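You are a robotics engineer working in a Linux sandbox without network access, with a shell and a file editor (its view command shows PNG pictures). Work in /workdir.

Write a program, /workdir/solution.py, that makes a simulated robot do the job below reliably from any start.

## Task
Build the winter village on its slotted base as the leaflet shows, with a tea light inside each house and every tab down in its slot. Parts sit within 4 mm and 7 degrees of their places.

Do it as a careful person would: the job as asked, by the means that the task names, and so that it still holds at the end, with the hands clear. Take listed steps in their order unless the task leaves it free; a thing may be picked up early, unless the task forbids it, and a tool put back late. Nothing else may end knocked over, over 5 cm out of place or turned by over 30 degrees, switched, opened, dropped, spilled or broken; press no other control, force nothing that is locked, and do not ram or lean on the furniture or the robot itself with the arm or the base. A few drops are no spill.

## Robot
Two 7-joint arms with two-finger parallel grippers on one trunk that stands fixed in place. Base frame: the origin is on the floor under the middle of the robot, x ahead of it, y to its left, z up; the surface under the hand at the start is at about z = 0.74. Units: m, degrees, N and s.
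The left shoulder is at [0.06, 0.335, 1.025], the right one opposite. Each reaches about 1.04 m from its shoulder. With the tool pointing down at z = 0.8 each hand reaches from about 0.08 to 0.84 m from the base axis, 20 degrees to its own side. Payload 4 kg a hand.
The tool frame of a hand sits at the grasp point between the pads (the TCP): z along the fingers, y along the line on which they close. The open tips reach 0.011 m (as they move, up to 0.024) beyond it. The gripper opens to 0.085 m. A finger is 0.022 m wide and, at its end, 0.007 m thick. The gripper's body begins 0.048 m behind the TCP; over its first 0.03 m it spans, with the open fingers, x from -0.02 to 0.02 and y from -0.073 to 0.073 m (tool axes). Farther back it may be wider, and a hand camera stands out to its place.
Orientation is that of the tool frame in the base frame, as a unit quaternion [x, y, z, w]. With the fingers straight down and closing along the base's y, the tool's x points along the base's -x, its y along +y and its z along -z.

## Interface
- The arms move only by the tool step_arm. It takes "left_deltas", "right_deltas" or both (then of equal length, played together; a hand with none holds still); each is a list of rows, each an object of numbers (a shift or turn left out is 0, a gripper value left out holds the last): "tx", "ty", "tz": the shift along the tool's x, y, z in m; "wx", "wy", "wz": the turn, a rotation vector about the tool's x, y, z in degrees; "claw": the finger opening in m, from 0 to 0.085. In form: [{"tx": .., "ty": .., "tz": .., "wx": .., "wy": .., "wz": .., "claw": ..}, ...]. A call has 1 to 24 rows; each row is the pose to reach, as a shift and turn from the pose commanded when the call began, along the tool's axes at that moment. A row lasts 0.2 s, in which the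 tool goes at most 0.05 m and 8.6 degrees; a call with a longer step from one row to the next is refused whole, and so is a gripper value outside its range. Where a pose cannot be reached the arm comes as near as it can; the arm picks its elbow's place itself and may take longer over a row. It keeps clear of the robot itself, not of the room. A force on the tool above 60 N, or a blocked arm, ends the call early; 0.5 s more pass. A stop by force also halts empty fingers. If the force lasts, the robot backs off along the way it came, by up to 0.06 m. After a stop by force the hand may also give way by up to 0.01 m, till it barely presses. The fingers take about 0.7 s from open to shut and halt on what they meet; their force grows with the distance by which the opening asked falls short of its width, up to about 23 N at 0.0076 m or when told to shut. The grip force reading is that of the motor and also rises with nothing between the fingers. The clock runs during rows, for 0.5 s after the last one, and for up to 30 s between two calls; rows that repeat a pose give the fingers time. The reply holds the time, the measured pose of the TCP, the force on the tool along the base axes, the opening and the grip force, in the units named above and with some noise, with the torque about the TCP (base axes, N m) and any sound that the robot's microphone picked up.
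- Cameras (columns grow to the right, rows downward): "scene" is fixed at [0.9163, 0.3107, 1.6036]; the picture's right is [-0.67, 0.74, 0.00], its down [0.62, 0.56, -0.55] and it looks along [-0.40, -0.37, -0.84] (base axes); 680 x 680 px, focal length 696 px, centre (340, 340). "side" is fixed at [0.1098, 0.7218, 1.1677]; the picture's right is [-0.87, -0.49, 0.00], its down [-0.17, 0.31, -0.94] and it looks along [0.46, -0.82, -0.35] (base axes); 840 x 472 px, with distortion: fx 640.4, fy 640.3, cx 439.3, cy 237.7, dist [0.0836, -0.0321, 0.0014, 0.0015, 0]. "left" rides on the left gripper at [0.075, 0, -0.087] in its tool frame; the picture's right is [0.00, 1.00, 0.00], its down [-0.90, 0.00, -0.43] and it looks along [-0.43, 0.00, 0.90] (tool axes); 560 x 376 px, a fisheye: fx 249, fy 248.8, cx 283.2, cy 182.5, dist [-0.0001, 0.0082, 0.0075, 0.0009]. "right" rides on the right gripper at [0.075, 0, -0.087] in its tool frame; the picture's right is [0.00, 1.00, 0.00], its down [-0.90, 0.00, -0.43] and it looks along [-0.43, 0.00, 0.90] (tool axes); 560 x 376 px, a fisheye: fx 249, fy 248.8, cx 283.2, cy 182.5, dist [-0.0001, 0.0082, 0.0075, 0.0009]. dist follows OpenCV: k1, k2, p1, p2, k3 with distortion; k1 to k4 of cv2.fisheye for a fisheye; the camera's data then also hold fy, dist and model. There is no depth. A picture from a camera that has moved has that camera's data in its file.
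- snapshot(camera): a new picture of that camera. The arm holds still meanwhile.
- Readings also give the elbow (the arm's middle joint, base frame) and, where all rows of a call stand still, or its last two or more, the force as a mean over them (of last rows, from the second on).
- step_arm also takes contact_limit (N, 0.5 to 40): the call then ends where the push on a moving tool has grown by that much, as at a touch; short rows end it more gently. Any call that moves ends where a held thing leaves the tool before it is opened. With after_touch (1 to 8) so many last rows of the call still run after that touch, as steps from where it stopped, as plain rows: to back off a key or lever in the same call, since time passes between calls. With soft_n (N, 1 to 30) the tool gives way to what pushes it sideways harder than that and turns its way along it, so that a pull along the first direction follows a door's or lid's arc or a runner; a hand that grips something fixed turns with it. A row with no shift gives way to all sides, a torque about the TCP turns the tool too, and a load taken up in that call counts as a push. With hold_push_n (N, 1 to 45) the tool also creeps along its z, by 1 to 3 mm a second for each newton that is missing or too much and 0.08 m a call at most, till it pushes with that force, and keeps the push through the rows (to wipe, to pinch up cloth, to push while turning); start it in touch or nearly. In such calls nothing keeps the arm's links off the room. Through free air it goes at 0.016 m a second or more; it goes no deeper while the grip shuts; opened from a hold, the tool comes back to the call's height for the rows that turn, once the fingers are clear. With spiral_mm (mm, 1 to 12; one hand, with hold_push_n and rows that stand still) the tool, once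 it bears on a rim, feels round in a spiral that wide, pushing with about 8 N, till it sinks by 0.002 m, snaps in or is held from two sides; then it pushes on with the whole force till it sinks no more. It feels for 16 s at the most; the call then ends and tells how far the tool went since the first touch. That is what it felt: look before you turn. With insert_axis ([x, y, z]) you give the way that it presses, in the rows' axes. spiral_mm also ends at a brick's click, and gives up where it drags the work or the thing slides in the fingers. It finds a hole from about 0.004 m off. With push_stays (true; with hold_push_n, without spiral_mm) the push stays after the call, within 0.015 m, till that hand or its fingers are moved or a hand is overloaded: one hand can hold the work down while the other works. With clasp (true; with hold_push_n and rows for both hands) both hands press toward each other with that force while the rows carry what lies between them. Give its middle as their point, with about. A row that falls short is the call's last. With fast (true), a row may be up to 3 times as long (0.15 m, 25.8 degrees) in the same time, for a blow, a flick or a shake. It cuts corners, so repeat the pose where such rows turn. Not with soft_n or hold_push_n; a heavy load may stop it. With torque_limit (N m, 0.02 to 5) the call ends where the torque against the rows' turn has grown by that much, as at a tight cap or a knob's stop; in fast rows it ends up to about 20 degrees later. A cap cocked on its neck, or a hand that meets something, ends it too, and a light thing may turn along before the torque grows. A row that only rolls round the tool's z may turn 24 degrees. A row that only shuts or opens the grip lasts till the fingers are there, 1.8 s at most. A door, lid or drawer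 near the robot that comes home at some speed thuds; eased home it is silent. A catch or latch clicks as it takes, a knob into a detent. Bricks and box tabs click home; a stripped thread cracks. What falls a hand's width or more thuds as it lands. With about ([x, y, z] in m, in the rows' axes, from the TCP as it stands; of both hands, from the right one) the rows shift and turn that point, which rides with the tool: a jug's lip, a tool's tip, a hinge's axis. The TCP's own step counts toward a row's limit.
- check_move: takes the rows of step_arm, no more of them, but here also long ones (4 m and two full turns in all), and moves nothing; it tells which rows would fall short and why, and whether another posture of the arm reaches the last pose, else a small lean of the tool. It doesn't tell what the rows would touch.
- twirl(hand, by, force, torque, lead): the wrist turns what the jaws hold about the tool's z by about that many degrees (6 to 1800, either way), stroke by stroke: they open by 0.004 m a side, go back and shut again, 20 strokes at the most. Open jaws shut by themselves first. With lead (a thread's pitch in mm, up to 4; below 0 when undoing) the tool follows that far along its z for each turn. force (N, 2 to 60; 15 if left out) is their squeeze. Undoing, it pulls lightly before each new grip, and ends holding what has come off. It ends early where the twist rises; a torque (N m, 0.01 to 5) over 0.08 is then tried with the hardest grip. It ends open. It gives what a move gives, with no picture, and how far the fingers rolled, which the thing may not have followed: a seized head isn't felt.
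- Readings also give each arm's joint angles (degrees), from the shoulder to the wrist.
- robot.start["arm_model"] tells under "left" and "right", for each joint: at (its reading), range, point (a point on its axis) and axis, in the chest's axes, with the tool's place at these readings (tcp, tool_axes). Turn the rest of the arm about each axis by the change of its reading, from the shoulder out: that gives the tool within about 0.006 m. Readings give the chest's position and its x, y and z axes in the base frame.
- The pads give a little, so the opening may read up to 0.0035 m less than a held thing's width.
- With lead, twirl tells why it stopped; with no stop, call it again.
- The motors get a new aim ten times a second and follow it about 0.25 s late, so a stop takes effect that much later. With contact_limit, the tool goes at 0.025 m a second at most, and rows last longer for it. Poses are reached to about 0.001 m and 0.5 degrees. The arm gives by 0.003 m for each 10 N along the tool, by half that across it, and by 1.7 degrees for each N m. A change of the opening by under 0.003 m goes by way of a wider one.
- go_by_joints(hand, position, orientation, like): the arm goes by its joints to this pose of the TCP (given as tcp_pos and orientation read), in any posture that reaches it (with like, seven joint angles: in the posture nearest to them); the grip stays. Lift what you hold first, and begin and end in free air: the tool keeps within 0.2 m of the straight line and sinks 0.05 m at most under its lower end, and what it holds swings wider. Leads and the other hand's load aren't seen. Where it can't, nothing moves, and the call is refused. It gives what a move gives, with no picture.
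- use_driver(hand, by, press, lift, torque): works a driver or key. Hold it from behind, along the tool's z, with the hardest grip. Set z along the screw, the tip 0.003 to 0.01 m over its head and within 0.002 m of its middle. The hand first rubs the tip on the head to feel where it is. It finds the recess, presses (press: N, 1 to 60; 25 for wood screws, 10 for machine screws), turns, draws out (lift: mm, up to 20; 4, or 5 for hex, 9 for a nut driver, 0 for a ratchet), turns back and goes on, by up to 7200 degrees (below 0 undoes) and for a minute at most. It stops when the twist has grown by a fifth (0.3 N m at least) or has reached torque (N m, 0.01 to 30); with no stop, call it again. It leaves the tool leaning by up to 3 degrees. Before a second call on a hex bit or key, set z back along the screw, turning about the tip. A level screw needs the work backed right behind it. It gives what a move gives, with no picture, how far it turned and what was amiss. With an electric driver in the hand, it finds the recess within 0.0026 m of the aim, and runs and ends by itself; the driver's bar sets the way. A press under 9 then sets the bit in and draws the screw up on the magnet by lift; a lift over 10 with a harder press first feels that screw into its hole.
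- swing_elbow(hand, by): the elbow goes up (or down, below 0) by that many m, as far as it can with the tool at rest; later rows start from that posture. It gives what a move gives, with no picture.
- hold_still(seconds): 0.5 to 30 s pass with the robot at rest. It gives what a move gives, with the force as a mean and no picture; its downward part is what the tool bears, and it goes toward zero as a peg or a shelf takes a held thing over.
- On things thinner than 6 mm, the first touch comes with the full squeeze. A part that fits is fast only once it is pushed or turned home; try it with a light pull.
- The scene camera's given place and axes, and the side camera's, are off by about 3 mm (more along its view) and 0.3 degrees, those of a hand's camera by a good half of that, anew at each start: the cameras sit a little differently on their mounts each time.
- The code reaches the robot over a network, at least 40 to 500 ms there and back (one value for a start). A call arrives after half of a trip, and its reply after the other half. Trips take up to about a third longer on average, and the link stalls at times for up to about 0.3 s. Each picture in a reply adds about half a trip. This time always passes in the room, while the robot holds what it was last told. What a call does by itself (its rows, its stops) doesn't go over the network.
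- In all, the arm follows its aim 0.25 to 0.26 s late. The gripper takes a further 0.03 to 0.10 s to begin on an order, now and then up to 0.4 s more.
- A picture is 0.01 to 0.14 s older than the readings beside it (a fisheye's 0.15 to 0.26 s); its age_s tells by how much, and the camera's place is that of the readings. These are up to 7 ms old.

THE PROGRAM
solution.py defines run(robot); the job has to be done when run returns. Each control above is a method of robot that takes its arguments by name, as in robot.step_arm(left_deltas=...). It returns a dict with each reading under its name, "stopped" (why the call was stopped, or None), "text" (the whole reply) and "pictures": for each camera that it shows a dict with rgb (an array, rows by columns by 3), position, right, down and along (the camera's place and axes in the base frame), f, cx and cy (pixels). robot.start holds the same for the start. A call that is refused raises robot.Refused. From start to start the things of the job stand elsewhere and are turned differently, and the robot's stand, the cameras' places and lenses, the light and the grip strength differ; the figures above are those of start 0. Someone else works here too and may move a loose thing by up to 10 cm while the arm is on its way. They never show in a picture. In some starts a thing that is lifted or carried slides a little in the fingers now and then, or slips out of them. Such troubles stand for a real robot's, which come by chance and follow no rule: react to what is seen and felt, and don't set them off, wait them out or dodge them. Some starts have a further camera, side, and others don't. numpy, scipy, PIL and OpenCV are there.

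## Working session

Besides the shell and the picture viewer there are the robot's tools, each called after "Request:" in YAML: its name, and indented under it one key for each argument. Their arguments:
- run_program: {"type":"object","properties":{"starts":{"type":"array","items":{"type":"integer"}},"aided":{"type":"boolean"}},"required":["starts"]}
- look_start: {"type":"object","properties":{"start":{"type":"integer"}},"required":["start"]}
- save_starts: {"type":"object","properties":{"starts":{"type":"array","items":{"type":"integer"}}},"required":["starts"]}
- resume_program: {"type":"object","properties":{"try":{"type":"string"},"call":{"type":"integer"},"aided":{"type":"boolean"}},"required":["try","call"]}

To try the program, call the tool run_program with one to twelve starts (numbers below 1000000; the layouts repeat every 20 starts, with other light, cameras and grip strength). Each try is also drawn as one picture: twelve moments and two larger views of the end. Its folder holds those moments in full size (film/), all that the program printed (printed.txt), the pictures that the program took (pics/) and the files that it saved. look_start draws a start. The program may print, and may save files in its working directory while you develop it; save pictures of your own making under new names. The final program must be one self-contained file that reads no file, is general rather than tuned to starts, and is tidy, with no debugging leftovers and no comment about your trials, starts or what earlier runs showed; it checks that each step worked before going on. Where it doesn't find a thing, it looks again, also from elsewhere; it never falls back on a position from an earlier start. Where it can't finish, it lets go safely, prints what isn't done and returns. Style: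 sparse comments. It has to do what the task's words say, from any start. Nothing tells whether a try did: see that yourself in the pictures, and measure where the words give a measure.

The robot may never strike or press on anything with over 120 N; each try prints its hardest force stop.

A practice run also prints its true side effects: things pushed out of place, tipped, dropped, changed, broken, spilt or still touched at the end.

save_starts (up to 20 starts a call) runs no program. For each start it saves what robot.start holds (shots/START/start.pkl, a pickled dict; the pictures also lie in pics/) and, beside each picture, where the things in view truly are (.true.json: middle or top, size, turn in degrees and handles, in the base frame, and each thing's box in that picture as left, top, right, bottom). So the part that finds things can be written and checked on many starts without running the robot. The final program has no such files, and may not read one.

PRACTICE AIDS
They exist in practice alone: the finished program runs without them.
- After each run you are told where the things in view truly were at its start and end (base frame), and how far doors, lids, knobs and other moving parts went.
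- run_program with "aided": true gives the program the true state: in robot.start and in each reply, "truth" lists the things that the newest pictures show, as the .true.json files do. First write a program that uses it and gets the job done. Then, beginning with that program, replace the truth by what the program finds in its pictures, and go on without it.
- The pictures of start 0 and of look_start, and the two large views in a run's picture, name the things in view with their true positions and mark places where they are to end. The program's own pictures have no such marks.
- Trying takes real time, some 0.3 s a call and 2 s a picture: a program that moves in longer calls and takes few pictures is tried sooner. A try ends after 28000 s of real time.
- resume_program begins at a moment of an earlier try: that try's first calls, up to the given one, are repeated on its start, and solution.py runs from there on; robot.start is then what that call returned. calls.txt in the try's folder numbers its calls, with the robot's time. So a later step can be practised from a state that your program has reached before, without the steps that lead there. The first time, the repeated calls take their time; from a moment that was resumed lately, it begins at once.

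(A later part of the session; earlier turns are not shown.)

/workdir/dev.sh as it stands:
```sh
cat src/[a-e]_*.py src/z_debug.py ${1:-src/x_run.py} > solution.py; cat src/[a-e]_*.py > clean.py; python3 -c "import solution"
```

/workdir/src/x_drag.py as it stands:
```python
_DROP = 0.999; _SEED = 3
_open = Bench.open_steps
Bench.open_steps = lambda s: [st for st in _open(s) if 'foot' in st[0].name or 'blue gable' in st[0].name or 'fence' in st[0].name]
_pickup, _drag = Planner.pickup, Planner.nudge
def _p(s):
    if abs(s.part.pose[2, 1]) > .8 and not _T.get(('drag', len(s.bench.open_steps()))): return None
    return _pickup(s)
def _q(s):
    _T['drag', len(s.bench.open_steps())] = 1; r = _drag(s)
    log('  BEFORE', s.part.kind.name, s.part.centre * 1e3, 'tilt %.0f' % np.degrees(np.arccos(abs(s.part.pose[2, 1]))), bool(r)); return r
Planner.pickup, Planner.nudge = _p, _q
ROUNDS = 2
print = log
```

```bash
cd /workdir && cat src/c_arm.py src/z_debug.py
```

```text
# ---------------------------------------------------------------- moving

UPPER_ARM, FOREARM = 0.421, 0.314


def tool_pose(x, y, z, yaw, tilt_x=0.0, tilt_y=0.0):
    return shift(x, y, z) @ turn(tilt_x, tilt_y) @ turn(z=yaw) @ turn(y=180)


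def eased(rows):
    """Fractions of a move that would take so many rows at full speed, starting and ending gently."""
    for n in range(1, 1000):
        speeds = np.minimum(np.minimum(np.arange(1, n + 1), np.arange(n, 0, -1) - 0.6) / 3, 1)
        if speeds.sum() >= rows:
            return speeds.cumsum() / speeds.sum()


class Hand:
    def __init__(self, robot, name, readings):
        self.robot, self.name, self.readings = robot, name, readings
        self.side = 1 if name == "left" else -1
        self.shoulder = np.add(readings["chest position"], robot.start["arm_model"][name]["point"][1])
        self.aim, self.mount = self.pose, np.eye(4)
        self.part = self.hold = self.mate = None
        self.width, self.failed = 0.0, []

    @property
    def pose(self):
        pose = shift(*self.readings[f"{self.name}_tcp_pos"])
        pose[:3, :3] = Rotation.from_quat(self.readings[f"{self.name}_orientation"]).as_matrix()
        return pose

    @property
    def opening(self):
        return float(np.clip(self.readings[f"{self.name}_opening"], 0, 0.085))

    @property
    def force(self):
        return self.readings[f"{self.name}_contact_force"]

    @property
    def body(self):
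        return Body(gripper_shape(round(self.opening / MM)), self.pose)

    @property
    def grip(self):
        return Grip(inverse(self.hold), self.width)

    @contextmanager
    def attempt(self, pose, weight=1):
        """Makes the hand shy of a pose at which it runs into trouble."""
        try:
            yield
        except Trouble:
            self.failed += [pose] * weight
            raise

    def state(self, pose):
        """The arguments of tool_pose, with the yaw unwound into this wrist's range."""
        x, up = pose[:3, 0], -pose[:3, 2]
        level = x[:2] - up[:2] * x[2] / (1 + up[2] + 1e-9)
        yaw = np.degrees(np.arctan2(-level[1], -level[0]))
        tilt = unit(np.array([-up[1], up[0]])) * angle_between(up, UP)
        return np.array([*pose[:3, 3], self.side * ((self.side * yaw + 20) % 360 - 20), *tilt])

    def strain(self, pose, height=0.0):
        """How awkward a pose is for the arm, also when raised to a height; infinite if out of reach."""
        wrist = pose[:3, 3] - 0.31 * pose[:3, 2] - self.shoulder
        spans = length(np.array([wrist, wrist + UP * max(height - pose[2, 3], 0)]))
        stretch, tilt = abs(spans - 0.492).max(), angle_between(pose[:3, 2], -UP)
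        failures = sum(abs(pose - failed).max() < 0.3 and length((pose - failed)[:3, 3]) < 0.04
                       for failed in self.failed)
        if stretch > 0.23 or tilt > 95 or wrist[0] < 0.05 or failures > 2:
            return np.inf
        # The wrist's bend and roll follow from the forearm's direction, with the elbow up and a little out.
        along, share = wrist / spans[0], (spans[0] ** 2 + FOREARM ** 2 - UPPER_ARM ** 2) / (2 * spans[0] * FOREARM)
        elbow = unit(unit(UP - along * along[2]) + 0.27 * self.side * np.array([-along[1], along[0], 0]))
        x, y, z = (along * share - elbow * np.sqrt(1 - share ** 2)) @ pose[:3, :3]
        roll = abs(np.degrees(np.arctan2(y, x)))
        if roll > 140 - 0.6 * tilt or not -0.2 < z < 0.92:
            return np.inf
        return max(stretch - 0.19, 0) * 40 + (roll / 105) ** 2 + tilt / 20 + failures ** 2

    def rows(self, poses, claw=None):
        rows = []
        for step in inverse(self.aim) @ np.array(poses):
            row = dict(zip(("tx", "ty", "tz", "wx", "wy", "wz"), np.r_[step[:3, 3], rotvec(step)].tolist()))
            rows.append(row if claw is None else dict(row, claw=float(min(claw, 0.085))))
        return {f"{self.name}_deltas": rows}

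    def path(self, waypoints, step, angle=8.0, spacing=eased):
        legs, start = [], self.state(self.aim)
        for end in map(self.state, waypoints):
            change = end - start
            rows = max(length(change[:3]) / step, (abs(change[3]) + length(change[4:])) / angle)
            if rows > 0.002:
                legs.append([tool_pose(*(start + change * share)) for share in spacing(rows)])
            start = end
        return legs

    def can_follow(self, *waypoints):
        legs = self.path(waypoints, 0.5, 100, lambda rows: np.linspace(0, 1, int(rows) + 2)[1:])
        try:
            reply = self.robot.check_move(**self.rows(sum(legs, [self.aim])))
        except self.robot.Refused:
            return False
        return not any("fall short" in key for key in reply)

    def take(self, reply):
        self.readings.update(reply)
        stopped = reply["stopped"] or ""
        if stopped or any("out of reach" in key for key in reply):
            self.aim = self.pose
        self.check_load()
        self.mate.check_load()
        return stopped

    def check_load(self):
        if self.part:
            self.part.pose = self.pose @ self.hold
            if self.opening < min(self.width - 0.0015, 0.7 * self.width):
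                part, self.part = self.part, None
                raise Trouble(f"the {part.kind.name} slipped out of the fingers")

    def play(self, poses, claw=None, **options):
        """One call of step_arm; returns why it was stopped, if it was."""
        rows, self.aim = self.rows(poses, claw), poses[-1]
        return self.take(self.robot.step_arm(**rows, **options))

    def move(self, *waypoints, step=0.045, claw=None, rest=1):
        calls = [[]]
        for leg in self.path(waypoints, step) + [[waypoints[-1]] * rest]:
            if len(calls[-1]) + len(leg) > 24 >= len(leg):
                calls.append([])
            for pose in leg:
                if len(calls[-1]) == 24:
                    calls.append([])
                calls[-1].append(pose)
        for poses in calls:
            stopped = self.play(poses, claw)
            if stopped or length((self.pose - poses[-1])[:3, 3]) > 0.02 or self.aim is not poses[-1]:
                self.aim = self.pose
                raise Trouble(f"the {self.name} arm did not get there: {stopped or 'out of reach'}")

    def swing(self, pose):
        """Goes by the joints, if possible into a posture with the elbow up and out."""
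        goal = dict(hand=self.name, position=pose[:3, 3].tolist(),
                    orientation=Rotation.from_matrix(pose[:3, :3]).as_quat().tolist())
        for posture in dict(like=[-25.0, 20.0, -35.0, 90.0, 12.0, 78.0, 160 - self.side * self.state(pose)[3]]), {}:
            with suppress(self.robot.Refused):
                reply, self.aim = self.robot.go_by_joints(**goal, **posture), pose
                if not self.take(reply):
                    return
        raise Trouble(f"the {self.name} arm finds no way to where it is needed")

    def settle(self, target, point, tolerance=0.0004):
        """Trims the pose until a point that rides with the tool is where the target has it."""
        for _ in range(4):
            error = apply(target, point) - apply(self.pose, point)
            if length(error[:2]) < tolerance and abs(error[2]) < 2 * tolerance:
                return
            self.play([shift(*0.8 * error) @ self.aim] * 2)

    def feel(self, way, limit, step=0.002):
        """Goes along a way until the push has grown by limit; tells whether it did."""
        count = int(np.ceil(length(way) / step))
        poses = [shift(*(way * (k + 1) / count)) @ self.aim for k in range(count)]
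        return any(self.play(poses[k:k + 24], contact_limit=limit) for k in range(0, count, 24))

    def wiggle(self, centre):
        """Presses down while circling round a pose, giving way to any push from the side."""
        give = 0.25 * np.clip(self.force[:2], -4, 4)
        ways = np.vstack([circle(0.7, *give, 6), circle(1.3, *give, 8), np.zeros((2, 2))])
        self.play([shift(*way * MM) @ centre for way in ways], hold_push_n=8)
        self.aim = self.pose

    def spiral(self, centre):
        self.play([centre])
        self.play([self.aim] * 10, hold_push_n=9, spiral_mm=3, insert_axis=(-UP @ self.aim[:3, :3]).tolist())
        self.aim = self.pose

    def grasp(self, part, grip):
        # The tips advance as they shut, so on the ground they first go only as far as the part needs.
        for claw in [max(grip.width - 0.009, 0)] * grip.flush + [0]:
            self.play([self.aim] * 2, claw=claw)
            if abs(self.opening - grip.width) > min(0.004, 0.6 * grip.width):
                raise Trouble(f"the fingers did not close on the {part.kind.name}")
        # The pads centre and square the part; only its offset in their plane remains.
        pads = shift(z=0.015)
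        offset = inverse(self.pose @ pads) @ part.pose @ grip.pose @ pads
        self.hold = pads @ shift(offset[0, 3], 0, offset[2, 3]) @ turn(y=rotvec(offset)[1]) @ inverse(grip.pose @ pads)
        self.part, self.width = part, grip.width

    def release(self):
        self.part = None
        self.play([self.aim] * 2, claw=self.opening + 0.008)


# ---------------------------------------------------------------- gripping

class Grip:
    """A pose of the tool on a part. Flush finger tips may touch what the part lies on."""

    def __init__(self, pose, width, cost=0.0, flush=False):
        self.pose, self.width, self.cost, self.flush = pose, width, cost, flush

    def tool(self, part_pose):
        """The tool's pose; nearly upright flush fingers are levelled so that both reach the ground."""
        tips = part_pose @ self.pose @ shift(z=0.02)
        if self.flush and angle_between(tips[:3, 2], -UP) < 5:
            tips = tool_pose(*tips[:3, 3], np.degrees(np.arctan2(-tips[1, 0], -tips[0, 0])))
        return tips @ shift(z=-0.02)


def grip_at(tips, width, *details):
    return Grip(tips @ turn(y=180) @ shift(z=-tip_reach(width)), width, *details)


@lru_cache(maxsize=None)
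def top_grips(kind):
    """The grips from above by which a part can be set in its place."""
    grips, leans = [], range(-42, 43, 7)
    if kind.form == "card":
        pad = ground_grid(np.arange(-10, 11, 2), np.arange(1, 30, 2), 0).reshape(-1, 3)[:, [0, 2, 1]] * MM
        for offset, depth, lean in product(range(-16, 17, 4), (40, 25, 20, 15, 11), leans):
            tips = shift(offset * MM, 0, kind.height - depth * MM) @ turn(y=lean)
            area = 4 * (outline_distance(kind.outline, apply(tips, pad)[:, ::2] / MM) < 0).sum()
            if area > 70:
                cost = abs(lean) / 14 + abs(offset) / 16 + max(300 / area, 1) + abs(1 - 25 / depth) - 1
                grips += [grip_at(tips @ turn(z=yaw), 0.003, cost) for yaw in (0, 180)]
    elif kind.form == "roof":
        for yaw, depth, lean in product(range(0, 360, 90), (14, 11), leans):
            tips = shift(z=kind.height - depth * MM) @ turn(z=yaw) @ turn(y=lean)
            grips.append(grip_at(tips, 0.014, abs(lean) / 14 + (14 - depth) / 4 + 0.3 * (yaw % 180 == 0)))
    else:
        for yaw, height, lean in product(range(0, 360, 15), (7.5, 10), leans):
            tips = shift(z=height * MM) @ turn(z=yaw) @ turn(y=lean) @ shift(x=-8 * MM * np.sin(np.radians(lean)))
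            grips.append(grip_at(tips, 0.036, abs(lean) / 10 + (height - 7.5) / 3))
    return grips


def pinches(kind, frame, depths):
    """Grips from all round the y of a frame that meet the part on opposite sides."""
    for angle in range(0, 360, 18):
        approach = shift(*kind.middle) @ frame @ turn(y=angle)
        points = apply(inverse(approach), kind.shape.rims) / MM
        for offset in range(-42, 43, 7):
            core, pad, around = (points[abs(points[:, 0] - offset) < half] for half in (8, 11, 13))
            if not len(core) or np.ptp(around[:, 1]) > min(np.ptp(core[:, 1]) + 1, 74):
                continue
            low, high = pad[:, 1].min(), pad[:, 1].max()
            sides = [pad[abs(pad[:, 1] - y) < 0.4, ::2] for y in (low, high)]
            for depth in depths:
                tip = min(side[:, 1].max() for side in sides) - depth
                a, b = (side[side[:, 1] > tip] for side in sides)
                skew = length(a[:, None] - b).min() / (high - low)
                if skew < 0.12:
                    patch = max(length(np.ptp(side, axis=0)) for side in (a, b))
                    cost = 6 / depth + 6 / (patch + 1) + length(a.mean(0) + b.mean(0)) / 50 + 20 * skew
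                    tips = approach @ shift(offset * MM, (low + high) / 2 * MM, tip * MM)
                    yield from (grip_at(tips @ turn(z=yaw), (high - low) * MM, cost, depth < 4) for yaw in (0, 180))


@lru_cache(maxsize=None)
def other_grips(kind):
    """Grips for taking a part up however it lies, to be passed to the other hand."""
    if kind.form == "card":
        ways = [(np.eye(4), (12, 18))] + [(turn(y=yaw) @ turn(z=90), (3, 6, 11)) for yaw in range(0, 180, 10)]
    elif kind.form == "roof":
        ways = [(turn(z=yaw), (8, 14, 22)) for yaw in (0, 90)]
    else:
        ways = [(turn(z=yaw), (7, 12)) for yaw in np.arange(0, 180, 22.5)]
    return [grip for way in ways for grip in pinches(kind, *way) if kind.form == "card" or grip.width > 0.01]


# ======== development only
import pickle as _pk, time as _time, traceback as _tb
np.set_printoptions(precision=2, suppress=True, linewidth=220)
_TIME = {}; _CALLS = []; _REC = []; _T = {}; _B = [None]
def log(*a):
    b = _B[0]
    with open('log.txt', 'a') as f: print(f"[{b.hands[0].readings['clock'] if b else 0:.0f}]", *a, file=f)
def _d(a, b):
    r = inverse(a) @ b
    return np.r_[r[:3, 3] * 1e3, rotvec(r)].round(1)
def _drop(kw):
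    b = _B[0]; h = b and b.holder
    if not h or h.name + '_deltas' not in kw or not _DROP: return False
    st = [f.name for f in _tb.extract_stack()]; step = len(b.open_steps()); q = _DROP * (.6 if 'wall' in h.part.kind.name else 1)
    when = _T.setdefault(('drop', step), _T['rng'].choice(['inspect', 'seat', 'no'], p=[.75 * q, .25 * q, 1 - q]))
    if when not in st or 'travel' not in st: return False
    _T['drop', step] = 'no'; rows = kw[h.name + '_deltas']
    k = min(int(_T['rng'].uniform() * (len(rows) - 4)) + 2, 17, len(rows) - 1)
    kw[h.name + '_deltas'] = rows[:k] + [dict(rows[k], claw=min(h.opening + .012, .085))] * 2 + [dict(rows[k], claw=0.0)] * 4
    return True
class _Spy:
    def __init__(s, robot):
        s._r = robot; s.start = robot.start; s.Refused = robot.Refused; s.n = 0
    def __getattr__(s, name):
        def call(**kw):
            s.n += 1
            t0 = _time.time()
            drop = name == 'step_arm' and _drop(kw)
            try:
                r = getattr(s._r, name)(**kw)
                if drop: r = dict(r, stopped='practice drop')
            except s.Refused as e:
                log('REFUSED', s.n, name, str(e)[:200]); raise
            k = name + ('_spiral' if 'spiral_mm' in kw else ''); _TIME[k] = _TIME.get(k, 0) + np.array([1, _time.time() - t0])
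            if name == 'snapshot':
                _T['truth'] = r.get('truth'); _T['pic'] = r['pictures'][kw['camera']]
            if name == 'step_arm':
                h = 'left' if 'left_deltas' in kw else 'right'; _CALLS.append((s.n, h, r['clock'], r[h + '_tcp_pos'], r[h + '_opening'], r[h + '_joint angles'], r['stopped'], [f.name for f in _tb.extract_stack() if f.name != 'g'][-7:-1], r[h + '_contact_force']))
            if name == 'check_move':
                k = {k: v for k, v in r.items() if 'fall short' in k}
                if k: log('  check_move', s.n, str(k)[:300])
            elif name != 'snapshot':
                if r.get('stopped') and 'as much' not in r['stopped'] and 'it sank' not in r['stopped']: log('  stopped', s.n, r['stopped'][:160])
                k = {k: v for k, v in r.items() if 'reach' in k or 'sound' in k or 'heard' in k or 'microphone' in k}
                if k: log('  note', s.n, str(k)[:300])
            return r
        return call
def _wrap(cls, name, after=None, before=None):
    f = getattr(cls, name)
    def g(self, *a, **k):
        pre = before(self, *a) if before else None
        try: r = f(self, *a, **k)
        except Trouble as e:
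            if not getattr(e, 'seen', 0): log('TROUBLE in', name, 'call', _B[0].robot.n, ':', e)
            e.seen = 1; raise
        if after: after(self, r, pre, *a)
        return r
    setattr(cls, name, g)
def _truth(part):
    T = _T.get('truth')
    if isinstance(T, dict): T = T.get('things', sum([v if isinstance(v, list) else [] for v in T.values()], []))
    T = [t for t in T or [] if all(w in t['name'] for w in part.kind.name.split()) and 'centre' in t]
    if not T: return ''
    t = min(T, key=lambda t: length(t['centre'] - part.centre))
    return f"truth-est {(t['centre'] - apply(part.pose, [0, 0, part.kind.height / 2])) * 1e3} tilt {t.get('tilt')}/{angle_between(part.pose[:3, 2], UP):.0f}"
def _looked(self, view, pre, hand):
    _REC.append(dict(n=self.robot.n, hand=hand.name, pic=dict(_T['pic'], rgb=cv2.imencode('.png', _T['pic']['rgb'])[1]), pose=hand.pose, opening=hand.opening, mount=hand.mount,
                     other=(hand.mate.pose, hand.mate.opening), base=self.base.pose, mat=self.mat.pose, leaflet=self.leaflet.pose, truth=_T['truth'],
                     why=[f.name for f in _tb.extract_stack() if f.name not in ('g', '_looked', 'look_from', '<listcomp>')][-1],
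                     parts=[(p.kind.name, p.pose, p.place, [h.name for h in self.hands if h.part is p]) for p in self.parts]))
_wrap(Bench, '__init__', lambda s, r, p, *a: _B.__setitem__(0, s))
_wrap(Bench, 'look', _looked)
_wrap(Bench, 'calibrate', lambda s, r, p, h: log('cal', h.name, s.base.pose[:3, 3] * 1e3, _d(np.eye(4), h.mount)))
_wrap(Bench, 'update', lambda s, r, p, part, v: (len(v) < 3 or r < .4 or part.place is not None) and log('  placed' if part.place is not None else '  update', part.kind.name, f'{r:.2f}', _off(part) if part.place is not None else _d(p, part.pose), _truth(part)), lambda s, part, v: part.pose)
def _off(part):
    m = shift(*part.kind.middle)
    return min((_d(_B[0].base.pose @ part.place @ turn(z=y) @ m, part.pose @ m) for y in range(0, 360, part.kind.period)), key=lambda d: abs(d[5]))
_wrap(Bench, 'sightings', lambda s, r, p, k, v, lead=None: log('  close' if lead else '  loose', s.robot.n, [('%.2f' % q.score, (q.centre * 1e3).round().astype(int).tolist(), _truth(q)) for q in distinct(r, .03)[:len(k) + 1]], '%.0fs' % (_time.time() - p)), lambda *a: _time.time())
_wrap(Hand, 'swing', lambda s, r, p, pose: log('  swing', s.name, s.readings[s.name + '_joint angles']))
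_wrap(Builder, 'persist', None, lambda s, k, pl: log('STEP', k.name, 'call', s.robot.n))
_wrap(Planner, 'pickup', lambda s, r, p: (not r or _time.time() - p > 8) and log('  pickup', bool(r), '%.1fs' % (_time.time() - p)), lambda *a: _time.time())
_wrap(Builder, 'close_on', lambda s, r, p, h, part, g: log('  closed', h.name, 'call', s.robot.n, 'cost %.1f w %.1f/%.1f' % (g.cost, g.width * 1e3, h.opening * 1e3), 'flush' * g.flush, h.state(h.pose)[3:].round(), _d(g.pose, h.grip.pose)))
_wrap(Builder, 'way_out', lambda s, r, p, h: r[2] < .014 and log('  way out', r * 1e3))
_wrap(Bench, 'find_base_again', lambda s, r, p, v: length((p - s.base.pose)[:3, 3]) > .0025 and log('  BASE moved', _d(p, s.base.pose)), lambda s, v: s.base.pose)
_wrap(Builder, 'hand_over', None, lambda s, *a: log('  hand over'))
_wrap(Builder, 'put_down', None, lambda s, *a: log('  PUT DOWN'))
_wrap(Builder, 'review', None, lambda s, *a: log('REVIEW', s.robot.n))
_wrap(Builder, 'inspect', lambda s, r, p, h: log('  inspect', _d(p, h.hold), '%.2f' % h.part.score), lambda s, h: h.hold)
def _rel(h): return _d(_B[0].base.pose @ _T['place'], h.part.pose)[:3] if h.part and 'place' in _T else ''
_wrap(Builder, 'seat', lambda s, r, p, h, pl: _T.pop('place'), lambda s, h, pl: _T.__setitem__('place', pl))
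_wrap(Hand, 'feel', lambda s, r, p, *a: s.part and r and log('  feel', p, '->', _rel(s)), lambda s, *a: _rel(s))
_wrap(Hand, 'wiggle', lambda s, r, p, *a: log('  wiggle', _rel(s), s.readings[s.name + '_contact_force']))
_wrap(Hand, 'spiral', lambda s, r, p, *a: log('  spiral %.1fs' % (s.readings['clock'] - p), _rel(s), s.readings[s.name + '_contact_force']), lambda s, *a: s.readings['clock'])
_run = run
def run(robot):
    _T['rng'] = np.random.default_rng(int(abs(sum(robot.start['left_tcp_pos']) + robot.start['pictures']['scene']['rgb'].mean()) * 1e4) + _SEED)
    try: _run(_Spy(robot))
    except Exception: log(_tb.format_exc())
    log('END open', [k.name for k, _ in _B[0].open_steps()], _TIME, _time.process_time())
    _pk.dump(_REC, open('rec.pkl', 'wb')); _pk.dump(_CALLS, open('calls.pkl', 'wb'))
_wrap(Builder, 'push', lambda s, r, p, h, t, w: log('  DRAG', s.robot.n, h.name, t[:3, 3] * 1e3, w * 1e3))
```

```bash
cd /workdir && cat src/d_bench.py
```

```text
# ---------------------------------------------------------------- the bench

FAINT, LIKE, SURE = 0.3, 0.5, 0.72
APPROACH = 0.034
TRIES, ROUNDS = 5, 7
SEARCHED = np.stack([ground_grid(np.arange(-0.26, 0.3, 0.006), np.arange(-0.6, 0.6, 0.006), z)
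                     for z in (-0.016, -0.005, 0.006, 0.022, 0.04, 0.062, 0.085)], 2)
OVER_BASE = (abs(SEARCHED - 0.05 * UP) < (0.07, 0.15, 0.05)).all(-1)


def nearest(views, point, count):
    return sorted((view for view in views if view.sees(point[None], [])[0]),
                  key=lambda view: length(view.eye - point))[:count]


def peaks(shares, count):
    points, shares = SEARCHED.reshape(-1, 3), np.maximum(shares, 0).ravel()
    for _ in range(count):
        if shares.max() > 0.06:
            peak = points[shares.argmax()]
            around = (length(points - peak) < 0.035) * shares ** 4
            yield around @ points / around.sum()
            shares[length((points - peak)[:, :2]) < 0.045] = 0


def distinct(parts, spacing):
    kept = []
    for part in parts:
        if all(length(part.centre - other.centre) > spacing for other in kept):
            kept.append(part)
    return kept


class Bench:
    """What is known of the things on the table, and how the hands get about over them."""

    def __init__(self, robot):
        readings = dict(robot.start)
        self.robot, self.hands = robot, [Hand(robot, name, readings) for name in ("left", "right")]
        self.base, self.mat, self.table = Body(base_shape()), Body(mat_shape()), Body(table_shape())
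        self.leaflet, self.scenery = Body(leaflet_shape()), 0.0
        self.steps, self.parts, self.last_seen, self.moving = leaflet_steps(), [], {}, None
        self.hands[0].mate, self.hands[1].mate = self.hands[::-1]

    @property
    def holder(self):
        return next((hand for hand in self.hands if hand.part), None)

    def bodies(self, *without):
        return [body for body in [self.base, self.mat] + self.parts if body not in without]

    def missing(self):
        kinds = [kind for kind, _ in self.steps]
        for part in self.parts:
            kinds.remove(part.kind)
        return kinds

    def open_steps(self):
        return [(kind, place) for kind, place in self.steps if not any(part.place is place for part in self.parts)]

    def spares(self, kind):
        return [part for part in self.parts if part.kind is kind and part.place is None]

    def forget(self, part):
        self.parts.remove(part)
        self.last_seen[part.kind], part.place = part.centre, None

    def ceiling(self):
        return max(body.skin[:, 2].max() for body in self.bodies(*(hand.part for hand in self.hands))) + 0.015

    def raised(self, hand, pose):
        """The pose, lifted till the hand and its load are over everything."""
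        points = gripper_shape(10).skin
        if hand.part:
            points = np.vstack([points, apply(hand.hold, hand.part.shape.skin)])
        ceiling = max(self.ceiling(), self.base.pose[2, 3] + 0.09)
        return shift(z=max(ceiling - apply(pose, points)[:, 2].min(), 0)) @ pose

    def travel(self, hand, target, claw=None):
        """Goes up, across and down; failing that by way of an easy posture, or else by the joints."""
        start, end = self.raised(hand, hand.aim), self.raised(hand, target)
        x, y, z, yaw, *tilt = hand.state(start)
        detours = [tool_pose(x, y, z, 165 * hand.side, *tilt), tool_pose(x, y, z, yaw)]
        for route in [[]] + [[self.raised(hand, detour)] for detour in detours]:
            if hand.can_follow(start, *route, end, target):
                return hand.move(start, *route, end, target, claw=claw, rest=4)
        high = placed_at(start, (x, y, max(z, self.ceiling() + 0.17)))
        aside = shift(y=hand.side * max(0.15 - hand.side * y, 0)) @ high
        hand.move(high, aside if hand.can_follow(high, aside) else high)
        with hand.attempt(target, 3):
            hand.swing(shift(z=0.05) @ end)
        hand.move(end, target, claw=claw, rest=4)

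    def rest_pose(self, hand, aside=0.0):
        y = max(hand.side * self.mat.pose[1, 3] + 0.40, aside)
        return tool_pose(0.42, hand.side * y, self.mat.pose[2, 3] + 0.2, 90 * hand.side, -30 * hand.side)

    def go(self, hand, target, claw=None):
        """Travels to a pose once the other hand is out of the way."""
        other = hand.mate
        needed = max(other.side * pose[1, 3] for pose in (hand.aim, target, target @ shift(z=-0.25))) + 0.28
        if other.side * other.aim[1, 3] < needed - 0.01:
            self.travel(other, self.rest_pose(other, needed))
        self.travel(hand, target, claw)

    def look(self, hand):
        """A picture from a hand, white-balanced on the base and the mat."""
        view = View(self.robot.snapshot(camera=hand.name)["pictures"][hand.name], hand)
        if length((hand.pose - hand.aim)[:3, 3]) > 0.0025 or length(rotvec(inverse(hand.pose) @ hand.aim)) > 0.8:
            hand.aim = hand.pose
        whites = [np.full((3, 3), 210.0)]
        for body, colour, shade in ((self.base, WHITE, 1.0), (self.mat, SLATE, (0.365, 0.413, 0.414))):
            points = apply(body.pose, body.shape.faces[body.shape.face_colours == colour, 0])
            points = points[view.sees(points, self.bodies() + [hand.mate.body])]
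            whites.append(view.rgb[view.cell(view.project(points))] / shade + 0.1)
        whites = np.vstack(whites)
        return view.develop(np.median(whites / whites[:, 1:2], 0) * np.median(whites[:, 1]))

    def look_from(self, hand, pose, claw=None):
        self.go(hand, pose, claw)
        return self.look(hand)

    def stations(self, hand, point):
        """Tool poses over everything from which the hand's camera has a point in view, with their costs."""
        for yaw, tilt in product(range(30, 241, 30), ((0, 0), (22, 0), (-22, 0), (0, 22), (0, -22))):
            pose = self.raised(hand, tool_pose(*point + 0.07 * UP, yaw * hand.side, *tilt))
            camera = pose @ CAMERA
            for across in (-36, -18, 0, 18, 36):
                ray = (camera @ turn(x=12) @ turn(y=across))[:3, 2]
                way = point - camera[:3, 3]
                station = shift(*way - ray * way[2] / ray[2]) @ pose
                change = hand.state(station) - hand.state(hand.aim)
                cost = hand.strain(station) + 8 * length(change[:3]) + abs(change[3]) / 90
                clear = all(self.leaflet.distance(apply(station, [-back * UP]), room) >= room
                            for back, room in ((0, 0.07), (0.11, 0.12)))
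                if clear and cost < np.inf:
                    yield station, cost

    def look_at(self, hand, body, count=2):
        """Pictures of a body from the sides that show it best."""
        points, normals = body.shape.faces[::1 + len(body.shape.faces) // 50].transpose(1, 0, 2)
        points, normals = apply(body.pose, points), normals @ body.pose[:3, :3].T
        middle, others, options, views = points.mean(0), self.bodies(body, self.mat), [], []
        for station, cost in self.stations(hand, middle):
            eye = apply(station, CAMERA[:3, 3])
            shown = np.clip(2.5 * normals @ unit(eye - middle) - 0.3, 0, 1) * in_sight(eye, points, others)
            options.append([(0.01 + shown.mean()) / length(eye - middle) * 0.87 ** cost, station, unit(eye - middle)])
        for _ in options[:count + 3]:
            _, station, side = max(options, key=lambda option: option[0])
            with suppress(Trouble), hand.attempt(station):
                views.append(self.look_from(hand, station, 0.085))
            if len(views) == count:
                return views
            for option in options:
                option[0] *= min(angle_between(side, option[2]) / 45, 1)
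        raise Trouble(f"the {hand.name} hand cannot get a view")

    def hand_near(self, point):
        return min(self.hands, key=lambda hand: min((cost for _, cost in self.stations(hand, point)), default=np.inf))

    def over_mat(self, hand, x, y, z, yaw, tilt_x=0.0, tilt_y=0.0):
        """A tool pose over the kit, given for the left hand and mirrored for the right."""
        return tool_pose(*apply(self.mat.pose, (x, hand.side * y, z)), hand.side * yaw, hand.side * tilt_x, tilt_y)

    def find_kit(self):
        hands = {hand.name: hand for hand in self.hands}
        found = [find_base(self.base.shape, View(picture, hands.get(name)))
                 for name, picture in self.robot.start["pictures"].items()]
        for hand in self.hands:
            hand.swing(tool_pose(0.42, 0.36 * hand.side, TABLE_TOP + 0.32, 90 * hand.side))
        for hand, x in product(self.hands, (0.45, 0.6)):
            if max(score for _, score in found) < LIKE:
                home = hand.aim
                hand.move(tool_pose(x, 0.12 * hand.side, TABLE_TOP + 0.34, 180 * hand.side))
                picture = self.robot.snapshot(camera=hand.name)["pictures"][hand.name]
                found.append(find_base(self.base.shape, View(picture, hand)))
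                hand.move(home)
        pose, score = max(found, key=lambda f: f[1])
        if score < LIKE:
            raise Trouble("the base is nowhere to be seen")
        self.base.pose = self.mat.pose = self.table.pose = pose

    def calibrate(self, hand):
        stations = [(0, 0.07, 0.10, 90, -25), (0.01, 0.03, 0.05, 90), (-0.01, 0.02, 0.06, 180),
                    (-0.03, 0.02, 0.10, 200, 0, -20), (0, -0.02, 0.05, 265)]
        self.go(hand, self.over_mat(hand, *stations[0]), 0.085)
        views = [self.look(hand)]
        for station in stations[1:]:
            hand.move(self.over_mat(hand, *station), rest=4)
            views.append(self.look(hand))
        pose, hand.mount = calibrate(self.base, views)
        if likeness(self.base.shape, pose[None], views, [])[0] < LIKE:
            raise Trouble(f"the {hand.name} camera does not show the base")
        self.base.pose = self.mat.pose = self.table.pose = pose
        return views

    def find_base_again(self, views):
        """Follows the base with what stands on it; if it has gone beyond its stops, so has the mat."""
        shape, others = self.base.shape, self.bodies(self.base)
        poses = [refine(shape, self.base.pose @ shift(x, y), views, others, [4, 4, 0.05, 0.01, 0.01, 1.5],
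                        reaches=(9, 4, 2)) for x, y in product((0, -0.009, 0.009), repeat=2)]
        scores = [likeness(shape, pose[None], views, others)[0] + 0.04 * (pose is poses[0]) for pose in poses]
        self.base.pose = poses[np.argmax(scores)]
        if length((self.base.pose - self.mat.pose)[:3, 3]) > 0.005:
            for body in [*filter(self.racked, self.parts), self.mat]:
                body.pose = self.base.pose @ inverse(self.mat.pose) @ body.pose
        for part in self.parts:
            if part.place is not None:
                part.pose = self.base.pose @ part.place

    def find_leaflet(self, views):
        foot = self.mat.pose @ on_base(0, 0, -BASE_HEIGHT - MAT_HEIGHT, 0)
        poses = foot @ twist(list(product(range(140, 290, 8), range(-120, 121, 30), [0], [0], [0], range(-24, 25, 3))))
        pose = poses[likeness(self.leaflet.shape, poses, views, every=3).argmax()]
        self.leaflet.pose = refine(self.leaflet.shape, pose, views, self.bodies(), [5, 15, 0.1, 0.01, 0.01, 2])

    def survey(self, hand):
        stations = [(-0.10, 0.05, 0.2, 200), (0.05, 0.10, 0.19, 180), (0.08, 0.29, 0.17, 180), (-0.13, 0.29, 0.18, 50)]
        return [self.look_from(hand, self.over_mat(hand, *station), 0.085) for station in stations]

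    def rack_poses(self, reach):
        """For each empty rack, the poses of a card that stands in it up to reach mm off its middle."""
        trials = twist([(x, 0, 0, lean, 0, 0) for x in range(-reach, reach + 1, 2) for lean in range(-4, 5, 2)])
        racks = [self.mat.pose @ on_base(x, y, -BASE_HEIGHT, 90) for x, y in RACKS]
        return [rack @ trials for rack in racks if all(length((rack - p.pose)[:3, 3]) > 0.02 for p in self.parts)]

    def find_racked(self, views):
        kinds, racks = [kind for kind in self.missing() if kind.form == "card"], self.rack_poses(4)
        near = [nearest(views, poses[0, :3, 3], 4) for poses in racks]
        scores = {kind: np.array([likeness(kind.shape, *rack) for rack in zip(racks, near)]) for kind in set(kinds)}
        table = np.array([scores[kind] for kind in kinds])
        found = {rack: Part(kinds[k], racks[rack][table[k, rack].argmax()])
                 for k, rack in zip(*linear_sum_assignment(-table.max(2)))}
        self.parts += found.values()
        for rack, part in found.items():
            if self.update(part, near[rack]) < FAINT - 0.12:
                self.parts.remove(part)

    def racked(self, part):
        local = inverse(self.mat.pose) @ part.pose
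        return part.kind.form == "card" and local[2, 2] > 0.99 and abs(local[2, 3] + BASE_HEIGHT * MM) < 0.003

    def fills(self, part, place):
        off, middle = inverse(self.base.pose @ place) @ part.pose, part.kind.middle
        square = part.kind.form == "light" or abs(off[1, 1]) > np.cos(np.radians(6))
        return square and angle_between(off[:3, 2], UP) < 6 and length(apply(off, middle) - middle) < 0.0035

    def update(self, part, views):
        """Fits a part to new pictures; returns its likeness."""
        spread = [3, 1, 0.2, 1.5, 0.3, 0.7] if self.racked(part) else [4, 4, 2, 4, 4, 4]
        part.pose = refine(part.shape, part.pose, views, self.bodies(part), spread, reaches=(4, 2, 2))
        return likeness(part.shape, part.pose[None], views, self.bodies(part))[0]

    def strays(self, views):
        """How much of each colour shows at the searched points without a known thing to account for it."""
        points, known = apply(self.mat.pose, SEARCHED), [self.base, self.leaflet] + self.parts
        votes, seen = 0.0, 0.5
        for view in views:
            clear = length(points - view.eye) < 0.5
            clear[clear] = view.sees(points[clear], known)
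            colours = view.unexplained(known)[view.cell(view.project(points))]
            votes += clear[..., None] * np.cbrt(uniform_filter(colours, (5, 5, 1, 1)))
            seen += clear[..., None]
        # The roots favour what all the pictures agree on over what one of them shows strongly.
        return (votes / seen) ** 3 - self.scenery

    def rests(self, part):
        """Tells whether a part could lie as it was fitted; a flat card is set level with what bears it."""
        firm, skin = [self.base, self.mat, self.table], part.skin
        gap = min(body.distance(skin, 0.01) for body in firm)
        twin = any(length(part.centre - other.centre) < 0.008 for other in self.parts if other.kind is part.kind)
        if twin or gap > 0.003 and part.clear_of(self.parts, 0.003) or not part.clear_of(self.parts, -0.002):
            return False
        if gap < -0.003:
            above = skin[part.shape.skin[:, 2] > TAB * MM]
            return part.pose[2, 2] > 0.85 and min(body.distance(above, 0.01) for body in firm) > -0.002
        if gap < 0.003 and part.kind.form == "card" and abs(part.pose[2, 1]) > 0.95:
            part.pose = shift(z=-gap - 0.0003) @ part.pose
        return True

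    def spots(self, kind, strays, count):
        """Where the colours of a part show, each with the middle of that colour on the part."""
        shape = kind.shape
        for colour in sorted(set(shape.face_colours)):
            # On the white base, a white part shows only by its flame, chimney or scarf.
            weight = 1 if colour == kind.colour else 8 * OVER_BASE * (kind.colour == WHITE)
            for peak in peaks(strays[..., colour] * weight, count):
                yield apply(self.mat.pose, peak), shape.faces[shape.face_colours == colour, 0].mean(0)

    def sightings(self, kinds, views, lead=None):
        """Unknown parts that the pictures may show, the likeliest first; given a lead, only those close to it."""
        strays, found = self.strays(views), []

        def showing(point):
            near = nearest(views, point, 3)
            return near if len(near) > 1 and (not lead or length(point - lead.centre) < 0.06) else None
        for kind in dict.fromkeys(kinds):
            poses, spots = ([lead.pose], [(lead.centre, kind.middle)]) if lead else ([], [])
            for point, pivot in *spots, *self.spots(kind, strays, len(kinds) + 3):
                if near := showing(point):
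                    poses += poses_around(kind, point, pivot, near)
            for trials in self.rack_poses(30) if kind.form == "card" else ():
                if near := showing(trials[:, :3, 3].mean(0) + kind.middle):
                    poses.append(trials[likeness(kind.shape, trials, near).argmax()])
            poses += [self.base.pose @ place for wanted, place in self.open_steps() if wanted is kind]
            for pose in poses:
                if near := showing(apply(pose, kind.middle)):
                    found.append(fit(kind, pose, near, self.bodies()))
        for part in found:
            if part.score > FAINT:
                part.score += 0.1 * self.racked(part) if self.rests(part) else -0.2
            # Other things stand off the mat, where a fair likeness from close by is not enough.
            if lead and part.score < LIKE + 0.1 and part.clear_of(self.bodies(), 0.02):
                part.score -= 0.2
        return sorted((part for part in found if part.score > FAINT), key=lambda part: -part.score)

    def locate(self, hand, part):
        """Looks closely at a part, and around it if it is not in its rack or place."""
        views = self.look_at(hand, part)
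        if self.update(part, views) > LIKE - 0.1:
            if self.racked(part) if part.place is None else self.fills(part, part.place):
                return part
        self.forget(part)
        for found in self.sightings([part.kind], views, part):
            if found.score > LIKE - 0.05:
                self.parts.append(found)
                return found
        raise Trouble(f"the {part.kind.name} is not where it was")

    def leads(self, kind):
        """What resembles a missing part: first around where it last was, then all over the table."""
        if kind in self.last_seen:
            area = Body(Shape(6).paint(circle(50), 0, 1, WHITE),
                        shift(*self.last_seen[kind][:2], self.base.pose[2, 3] + 0.002))
            with suppress(Trouble):
                views = self.look_at(self.hand_near(area.pose[:3, 3]), area, 3)
                yield from distinct(self.sightings([kind], views), 0.04)[:2]
        views = [view for hand in self.hands for view in self.survey(hand)]
        yield from distinct(self.sightings([kind], views), 0.04)[:4]

    def seek(self, kind):
        best = Part(kind, None)
        for lead in self.leads(kind):
            with suppress(Trouble):
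                views = self.look_at(self.hand_near(lead.centre), lead, 3)
                best = max([best] + self.sightings([kind], views, lead), key=lambda part: part.score)
            if best.score > SURE or best.score > LIKE and self.racked(best):
                break
        if best.score > LIKE:
            self.parts.append(best)

    def take_stock(self):
        self.find_kit()
        close, views = [], []
        for hand in self.hands:
            close += self.calibrate(hand)[::2]
            views += self.survey(hand)
        self.find_leaflet(close + views)
        self.find_racked(views)
        for part in distinct(self.sightings(self.missing(), views), 0.03):
            if part.kind in self.missing() and part.score > SURE - 0.07:
                self.parts.append(part)
        for kind in self.missing():
            self.seek(kind)
        if not self.missing():
            self.scenery = self.strays(views)
```

```bash
cd /workdir && sed -i '/^print = log/d' src/x_drag.py && sh dev.sh src/x_drag.py && tail -5 solution.py && cat src/x_run.py
```

```text
def _q(s):
    _T['drag', len(s.bench.open_steps())] = 1; r = _drag(s)
    log('  BEFORE', s.part.kind.name, s.part.centre * 1e3, 'tilt %.0f' % np.degrees(np.arccos(abs(s.part.pose[2, 1]))), bool(r)); return r
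Planner.pickup, Planner.nudge = _p, _q
ROUNDS = 2
_DROP = 0; _SEED = 0
```

Request:
run_program:
  starts: [3,6,1,14]
  aided: true

```text
start 3: the program ran to its end; ended at 1117 s after 560 calls; force stops 0; side effects: none; picture: runs/023_start3/film.png
truly, at the start (base frame, m): blue gable wall middle [0.511, 0.31, 0.783], turned -90.0 degrees; blue side wall middle [0.451, -0.23, 0.772], turned -90.0 degrees; blue gable wall middle [0.391, -0.13, 0.783], turned -90.0 degrees; blue side wall middle [0.511, 0.41, 0.772], turned -90.0 degrees; blue chimney roof middle [0.239, 0.028, 0.769], turned 22.0 degrees; battery tea light middle [0.285, -0.142, 0.764], turned 11.0 degrees; teal gable wall middle [0.452, -0.13, 0.794], turned -90.0 degrees; teal side wall middle [0.391, 0.31, 0.781], turned -90.0 degrees; teal gable wall middle [0.512, -0.23, 0.794], turned -90.0 degrees; teal side wall middle [0.391, 0.41, 0.781], turned -90.0 degrees; teal chimney roof middle [0.274, 0.193, 0.774], turned 150.0 degrees; battery tea light middle [0.283, 0.305, 0.764], turned -21.0 degrees; tall fir foot middle [0.512, -0.13, 0.788], turned -90.0 degrees; tall fir crown middle [0.45, 0.31, 0.792], turned -90.0 degrees; short fir foot middle [0.451, 0.41, 0.778], turned -90.0 degrees; short fir crown middle [0.39, -0.23, 0.78], turned -90.0 degrees
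truly, at the end (base frame, m): blue gable wall middle [0.481, 0.142, 0.79], turned -90.0 degrees; blue side wall middle [0.449, -0.23, 0.772], turned -90.0 degrees; blue gable wall middle [0.434, 0.142, 0.79], turned -90.0 degrees; blue side wall middle [0.509, 0.41, 0.772], turned -90.0 degrees; blue chimney roof middle [0.238, 0.028, 0.767], turned 19.0 degrees; battery tea light middle [0.285, -0.142, 0.764], turned 11.0 degrees; teal gable wall middle [0.454, -0.13, 0.794], turned -90.0 degrees; teal side wall middle [0.393, 0.31, 0.781], turned -90.0 degrees; teal gable wall middle [0.514, -0.23, 0.794], turned -90.0 degrees; teal side wall middle [0.393, 0.41, 0.781], turned -90.0 degrees; teal chimney roof middle [0.274, 0.193, 0.774], turned 150.0 degrees; battery tea light middle [0.283, 0.305, 0.764], turned -21.0 degrees; tall fir foot middle [0.455, -0.03, 0.795], turned -90.0 degrees; tall fir crown middle [0.45, 0.31, 0.792], turned -90.0 degrees; short fir foot middle [0.447, 0.212, 0.785], turned 90.0 degrees; short fir crown middle [0.39, -0.23, 0.78], turned -90.0 degrees
Setback: the short fir foot slipped out of the fingers.
Setback: the short fir foot had to be pushed into the open.
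Setback: the tall fir foot slipped out of the fingers.
Setback: the tall fir foot had to be pushed into the open.
Setback: the fence slipped out of the fingers.
Setback: the fence had to be pushed into the open.
The village is built.

start 6: the program ran to its end; ended at 1105 s after 641 calls; force stops 0; side effects: none; picture: runs/023_start6/film.png
truly, at the start (base frame, m): blue gable wall middle [0.561, 0.31, 0.783], turned -90.0 degrees; blue side wall middle [0.501, -0.23, 0.772], turned -90.0 degrees; blue gable wall middle [0.441, -0.13, 0.783], turned -90.0 degrees; blue side wall middle [0.561, 0.41, 0.772], turned -90.0 degrees; blue chimney roof middle [0.353, 0.035, 0.771], turned -43.0 degrees; battery tea light middle [0.36, 0.224, 0.764], turned 121.0 degrees; teal gable wall middle [0.502, -0.13, 0.794], turned -90.0 degrees; teal side wall middle [0.441, 0.31, 0.781], turned -90.0 degrees; teal gable wall middle [0.562, -0.23, 0.794], turned -90.0 degrees; teal side wall middle [0.441, 0.41, 0.781], turned -90.0 degrees; teal chimney roof middle [0.284, 0.207, 0.774], turned 103.0 degrees; battery tea light middle [0.26, 0.022, 0.76], turned -144.0 degrees; tall fir foot middle [0.562, -0.13, 0.788], turned -90.0 degrees; tall fir crown middle [0.5, 0.31, 0.792], turned -90.0 degrees; short fir foot middle [0.501, 0.41, 0.778], turned -90.0 degrees; short fir crown middle [0.44, -0.23, 0.78], turned -90.0 degrees
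truly, at the end (base frame, m): blue gable wall middle [0.484, 0.142, 0.79], turned 90.0 degrees; blue side wall middle [0.501, -0.23, 0.772], turned -90.0 degrees; blue gable wall middle [0.531, 0.142, 0.79], turned -90.0 degrees; blue side wall middle [0.561, 0.41, 0.772], turned -90.0 degrees; blue chimney roof middle [0.353, 0.035, 0.771], turned -43.0 degrees; battery tea light middle [0.36, 0.224, 0.764], turned 121.0 degrees; teal gable wall middle [0.503, -0.13, 0.794], turned -90.0 degrees; teal side wall middle [0.442, 0.31, 0.781], turned -90.0 degrees; teal gable wall middle [0.563, -0.23, 0.794], turned -90.0 degrees; teal side wall middle [0.442, 0.41, 0.781], turned -90.0 degrees; teal chimney roof middle [0.284, 0.207, 0.774], turned 103.0 degrees; battery tea light middle [0.26, 0.022, 0.76], turned -144.0 degrees; tall fir foot middle [0.505, -0.03, 0.795], turned -90.0 degrees; tall fir crown middle [0.5, 0.31, 0.792], turned -90.0 degrees; short fir foot middle [0.497, 0.212, 0.785], turned -90.0 degrees; short fir crown middle [0.44, -0.23, 0.78], turned -90.0 degrees
Setback: the blue gable wall slipped out of the fingers.
Setback: the blue gable wall had to be pushed into the open.
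Setback: the short fir foot slipped out of the fingers.
Setback: the tall fir foot slipped out of the fingers.
Setback: the tall fir foot had to be pushed into the open.
Setback: the left arm finds no way to where it is needed.
Setback: the left arm finds no way to where it is needed.
Setback: the left arm finds no way to where it is needed.
Setback: the fence slipped out of the fingers.
The village is built.

start 1: the program ran to its end; ended at 997 s after 509 calls; force stops 0; side effects: none; picture: runs/023_start1/film.png
truly, at the start (base frame, m): blue gable wall middle [0.511, 0.36, 0.783], turned -90.0 degrees; blue side wall middle [0.451, -0.18, 0.772], turned -90.0 degrees; blue gable wall middle [0.391, -0.08, 0.783], turned -90.0 degrees; blue side wall middle [0.511, 0.46, 0.772], turned -90.0 degrees; blue chimney roof middle [0.285, 0.0, 0.771], turned -90.0 degrees; battery tea light middle [0.28, -0.147, 0.764], turned -31.0 degrees; teal gable wall middle [0.452, -0.08, 0.794], turned -90.0 degrees; teal side wall middle [0.391, 0.36, 0.781], turned -90.0 degrees; teal gable wall middle [0.512, -0.18, 0.794], turned -90.0 degrees; teal side wall middle [0.391, 0.46, 0.781], turned -90.0 degrees; teal chimney roof middle [0.26, 0.446, 0.774], turned 80.0 degrees; battery tea light middle [0.211, 0.028, 0.76], turned -141.0 degrees; tall fir foot middle [0.512, -0.08, 0.788], turned -90.0 degrees; tall fir crown middle [0.45, 0.36, 0.792], turned -90.0 degrees; short fir foot middle [0.451, 0.46, 0.778], turned -90.0 degrees; short fir crown middle [0.39, -0.18, 0.78], turned -90.0 degrees
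truly, at the end (base frame, m): blue gable wall middle [0.481, 0.192, 0.79], turned -90.0 degrees; blue side wall middle [0.449, -0.18, 0.772], turned -90.0 degrees; blue gable wall middle [0.433, 0.192, 0.79], turned -90.0 degrees; blue side wall middle [0.509, 0.46, 0.772], turned -90.0 degrees; blue chimney roof middle [0.285, 0.0, 0.771], turned -90.0 degrees; battery tea light middle [0.28, -0.147, 0.764], turned -31.0 degrees; teal gable wall middle [0.453, -0.08, 0.794], turned -90.0 degrees; teal side wall middle [0.392, 0.36, 0.781], turned -90.0 degrees; teal gable wall middle [0.513, -0.18, 0.794], turned -90.0 degrees; teal side wall middle [0.392, 0.46, 0.781], turned -90.0 degrees; teal chimney roof middle [0.26, 0.446, 0.774], turned 80.0 degrees; battery tea light middle [0.21, 0.028, 0.76], turned -141.0 degrees; tall fir foot middle [0.455, 0.02, 0.795], turned 90.0 degrees; tall fir crown middle [0.45, 0.36, 0.792], turned -90.0 degrees; short fir foot middle [0.447, 0.262, 0.785], turned -90.0 degrees; short fir crown middle [0.39, -0.18, 0.78], turned -90.0 degrees
Setback: the short fir foot slipped out of the fingers.
Setback: the tall fir foot slipped out of the fingers.
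Setback: the tall fir foot had to be pushed into the open.
Setback: the fence slipped out of the fingers.
Setback: the fence had to be pushed into the open.
The village is built.

start 14: the program ran to its end; ended at 2213 s after 1082 calls; force stops 0; side effects: none; picture: runs/023_start14/film.png
truly, at the start (base frame, m): blue gable wall middle [0.561, 0.26, 0.783], turned -90.0 degrees; blue side wall middle [0.501, -0.28, 0.772], turned -90.0 degrees; blue gable wall middle [0.442, -0.18, 0.783], turned -90.0 degrees; blue side wall middle [0.561, 0.36, 0.772], turned -90.0 degrees; blue chimney roof middle [0.292, -0.217, 0.771], turned -97.0 degrees; battery tea light middle [0.395, -0.274, 0.764], turned -137.0 degrees; teal gable wall middle [0.502, -0.18, 0.794], turned -90.0 degrees; teal side wall middle [0.441, 0.26, 0.781], turned -90.0 degrees; teal gable wall middle [0.562, -0.28, 0.794], turned -90.0 degrees; teal side wall middle [0.441, 0.36, 0.781], turned -90.0 degrees; teal chimney roof middle [0.376, 0.359, 0.774], turned 161.0 degrees; battery tea light middle [0.376, 0.122, 0.764], turned 155.0 degrees; tall fir foot middle [0.562, -0.18, 0.788], turned -90.0 degrees; tall fir crown middle [0.5, 0.26, 0.792], turned -90.0 degrees; short fir foot middle [0.501, 0.36, 0.778], turned -90.0 degrees; short fir crown middle [0.44, -0.28, 0.78], turned -90.0 degrees
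truly, at the end (base frame, m): blue gable wall middle [0.485, 0.092, 0.79], turned -90.0 degrees; blue side wall middle [0.503, -0.28, 0.772], turned -90.0 degrees; blue gable wall middle [0.532, 0.093, 0.79], turned -90.0 degrees; blue side wall middle [0.562, 0.36, 0.772], turned -90.0 degrees; blue chimney roof middle [0.293, -0.217, 0.771], turned -97.0 degrees; battery tea light middle [0.396, -0.274, 0.764], turned -137.0 degrees; teal gable wall middle [0.505, -0.18, 0.794], turned -90.0 degrees; teal side wall middle [0.443, 0.26, 0.781], turned -90.0 degrees; teal gable wall middle [0.565, -0.28, 0.794], turned -90.0 degrees; teal side wall middle [0.443, 0.36, 0.781], turned -90.0 degrees; teal chimney roof middle [0.376, 0.359, 0.774], turned 161.0 degrees; battery tea light middle [0.377, 0.122, 0.764], turned 155.0 degrees; tall fir foot middle [0.507, -0.079, 0.795], turned -90.0 degrees; tall fir crown middle [0.501, 0.26, 0.792], turned -90.0 degrees; short fir foot middle [0.498, 0.163, 0.785], turned 90.0 degrees; short fir crown middle [0.441, -0.28, 0.78], turned -90.0 degrees
Setback: the blue gable wall slipped out of the fingers.
Setback: the blue gable wall had to be pushed into the open.
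Setback: the short fir foot slipped out of the fingers.
Setback: the short fir foot did not go down into its place.
Setback: the short fir foot did not go down into its place.
Setback: the short fir foot did not go down into its place.
Setback: the short fir foot had to be put down.
Setback: the short fir foot had to be pushed into the open.
Setback: the short fir foot did not go down into its place.
Setback: the short fir foot did not go down into its place.
Setback: the short fir foot did not go down into its place.
Setback: the right arm did not get there: practice drop.
Setback: the fence slipped out of the fingers.
Setback: the fence had to be pushed into the open.
Setback: no fence is to be seen.
Setback: no fence is to be seen.
The village is built.
```

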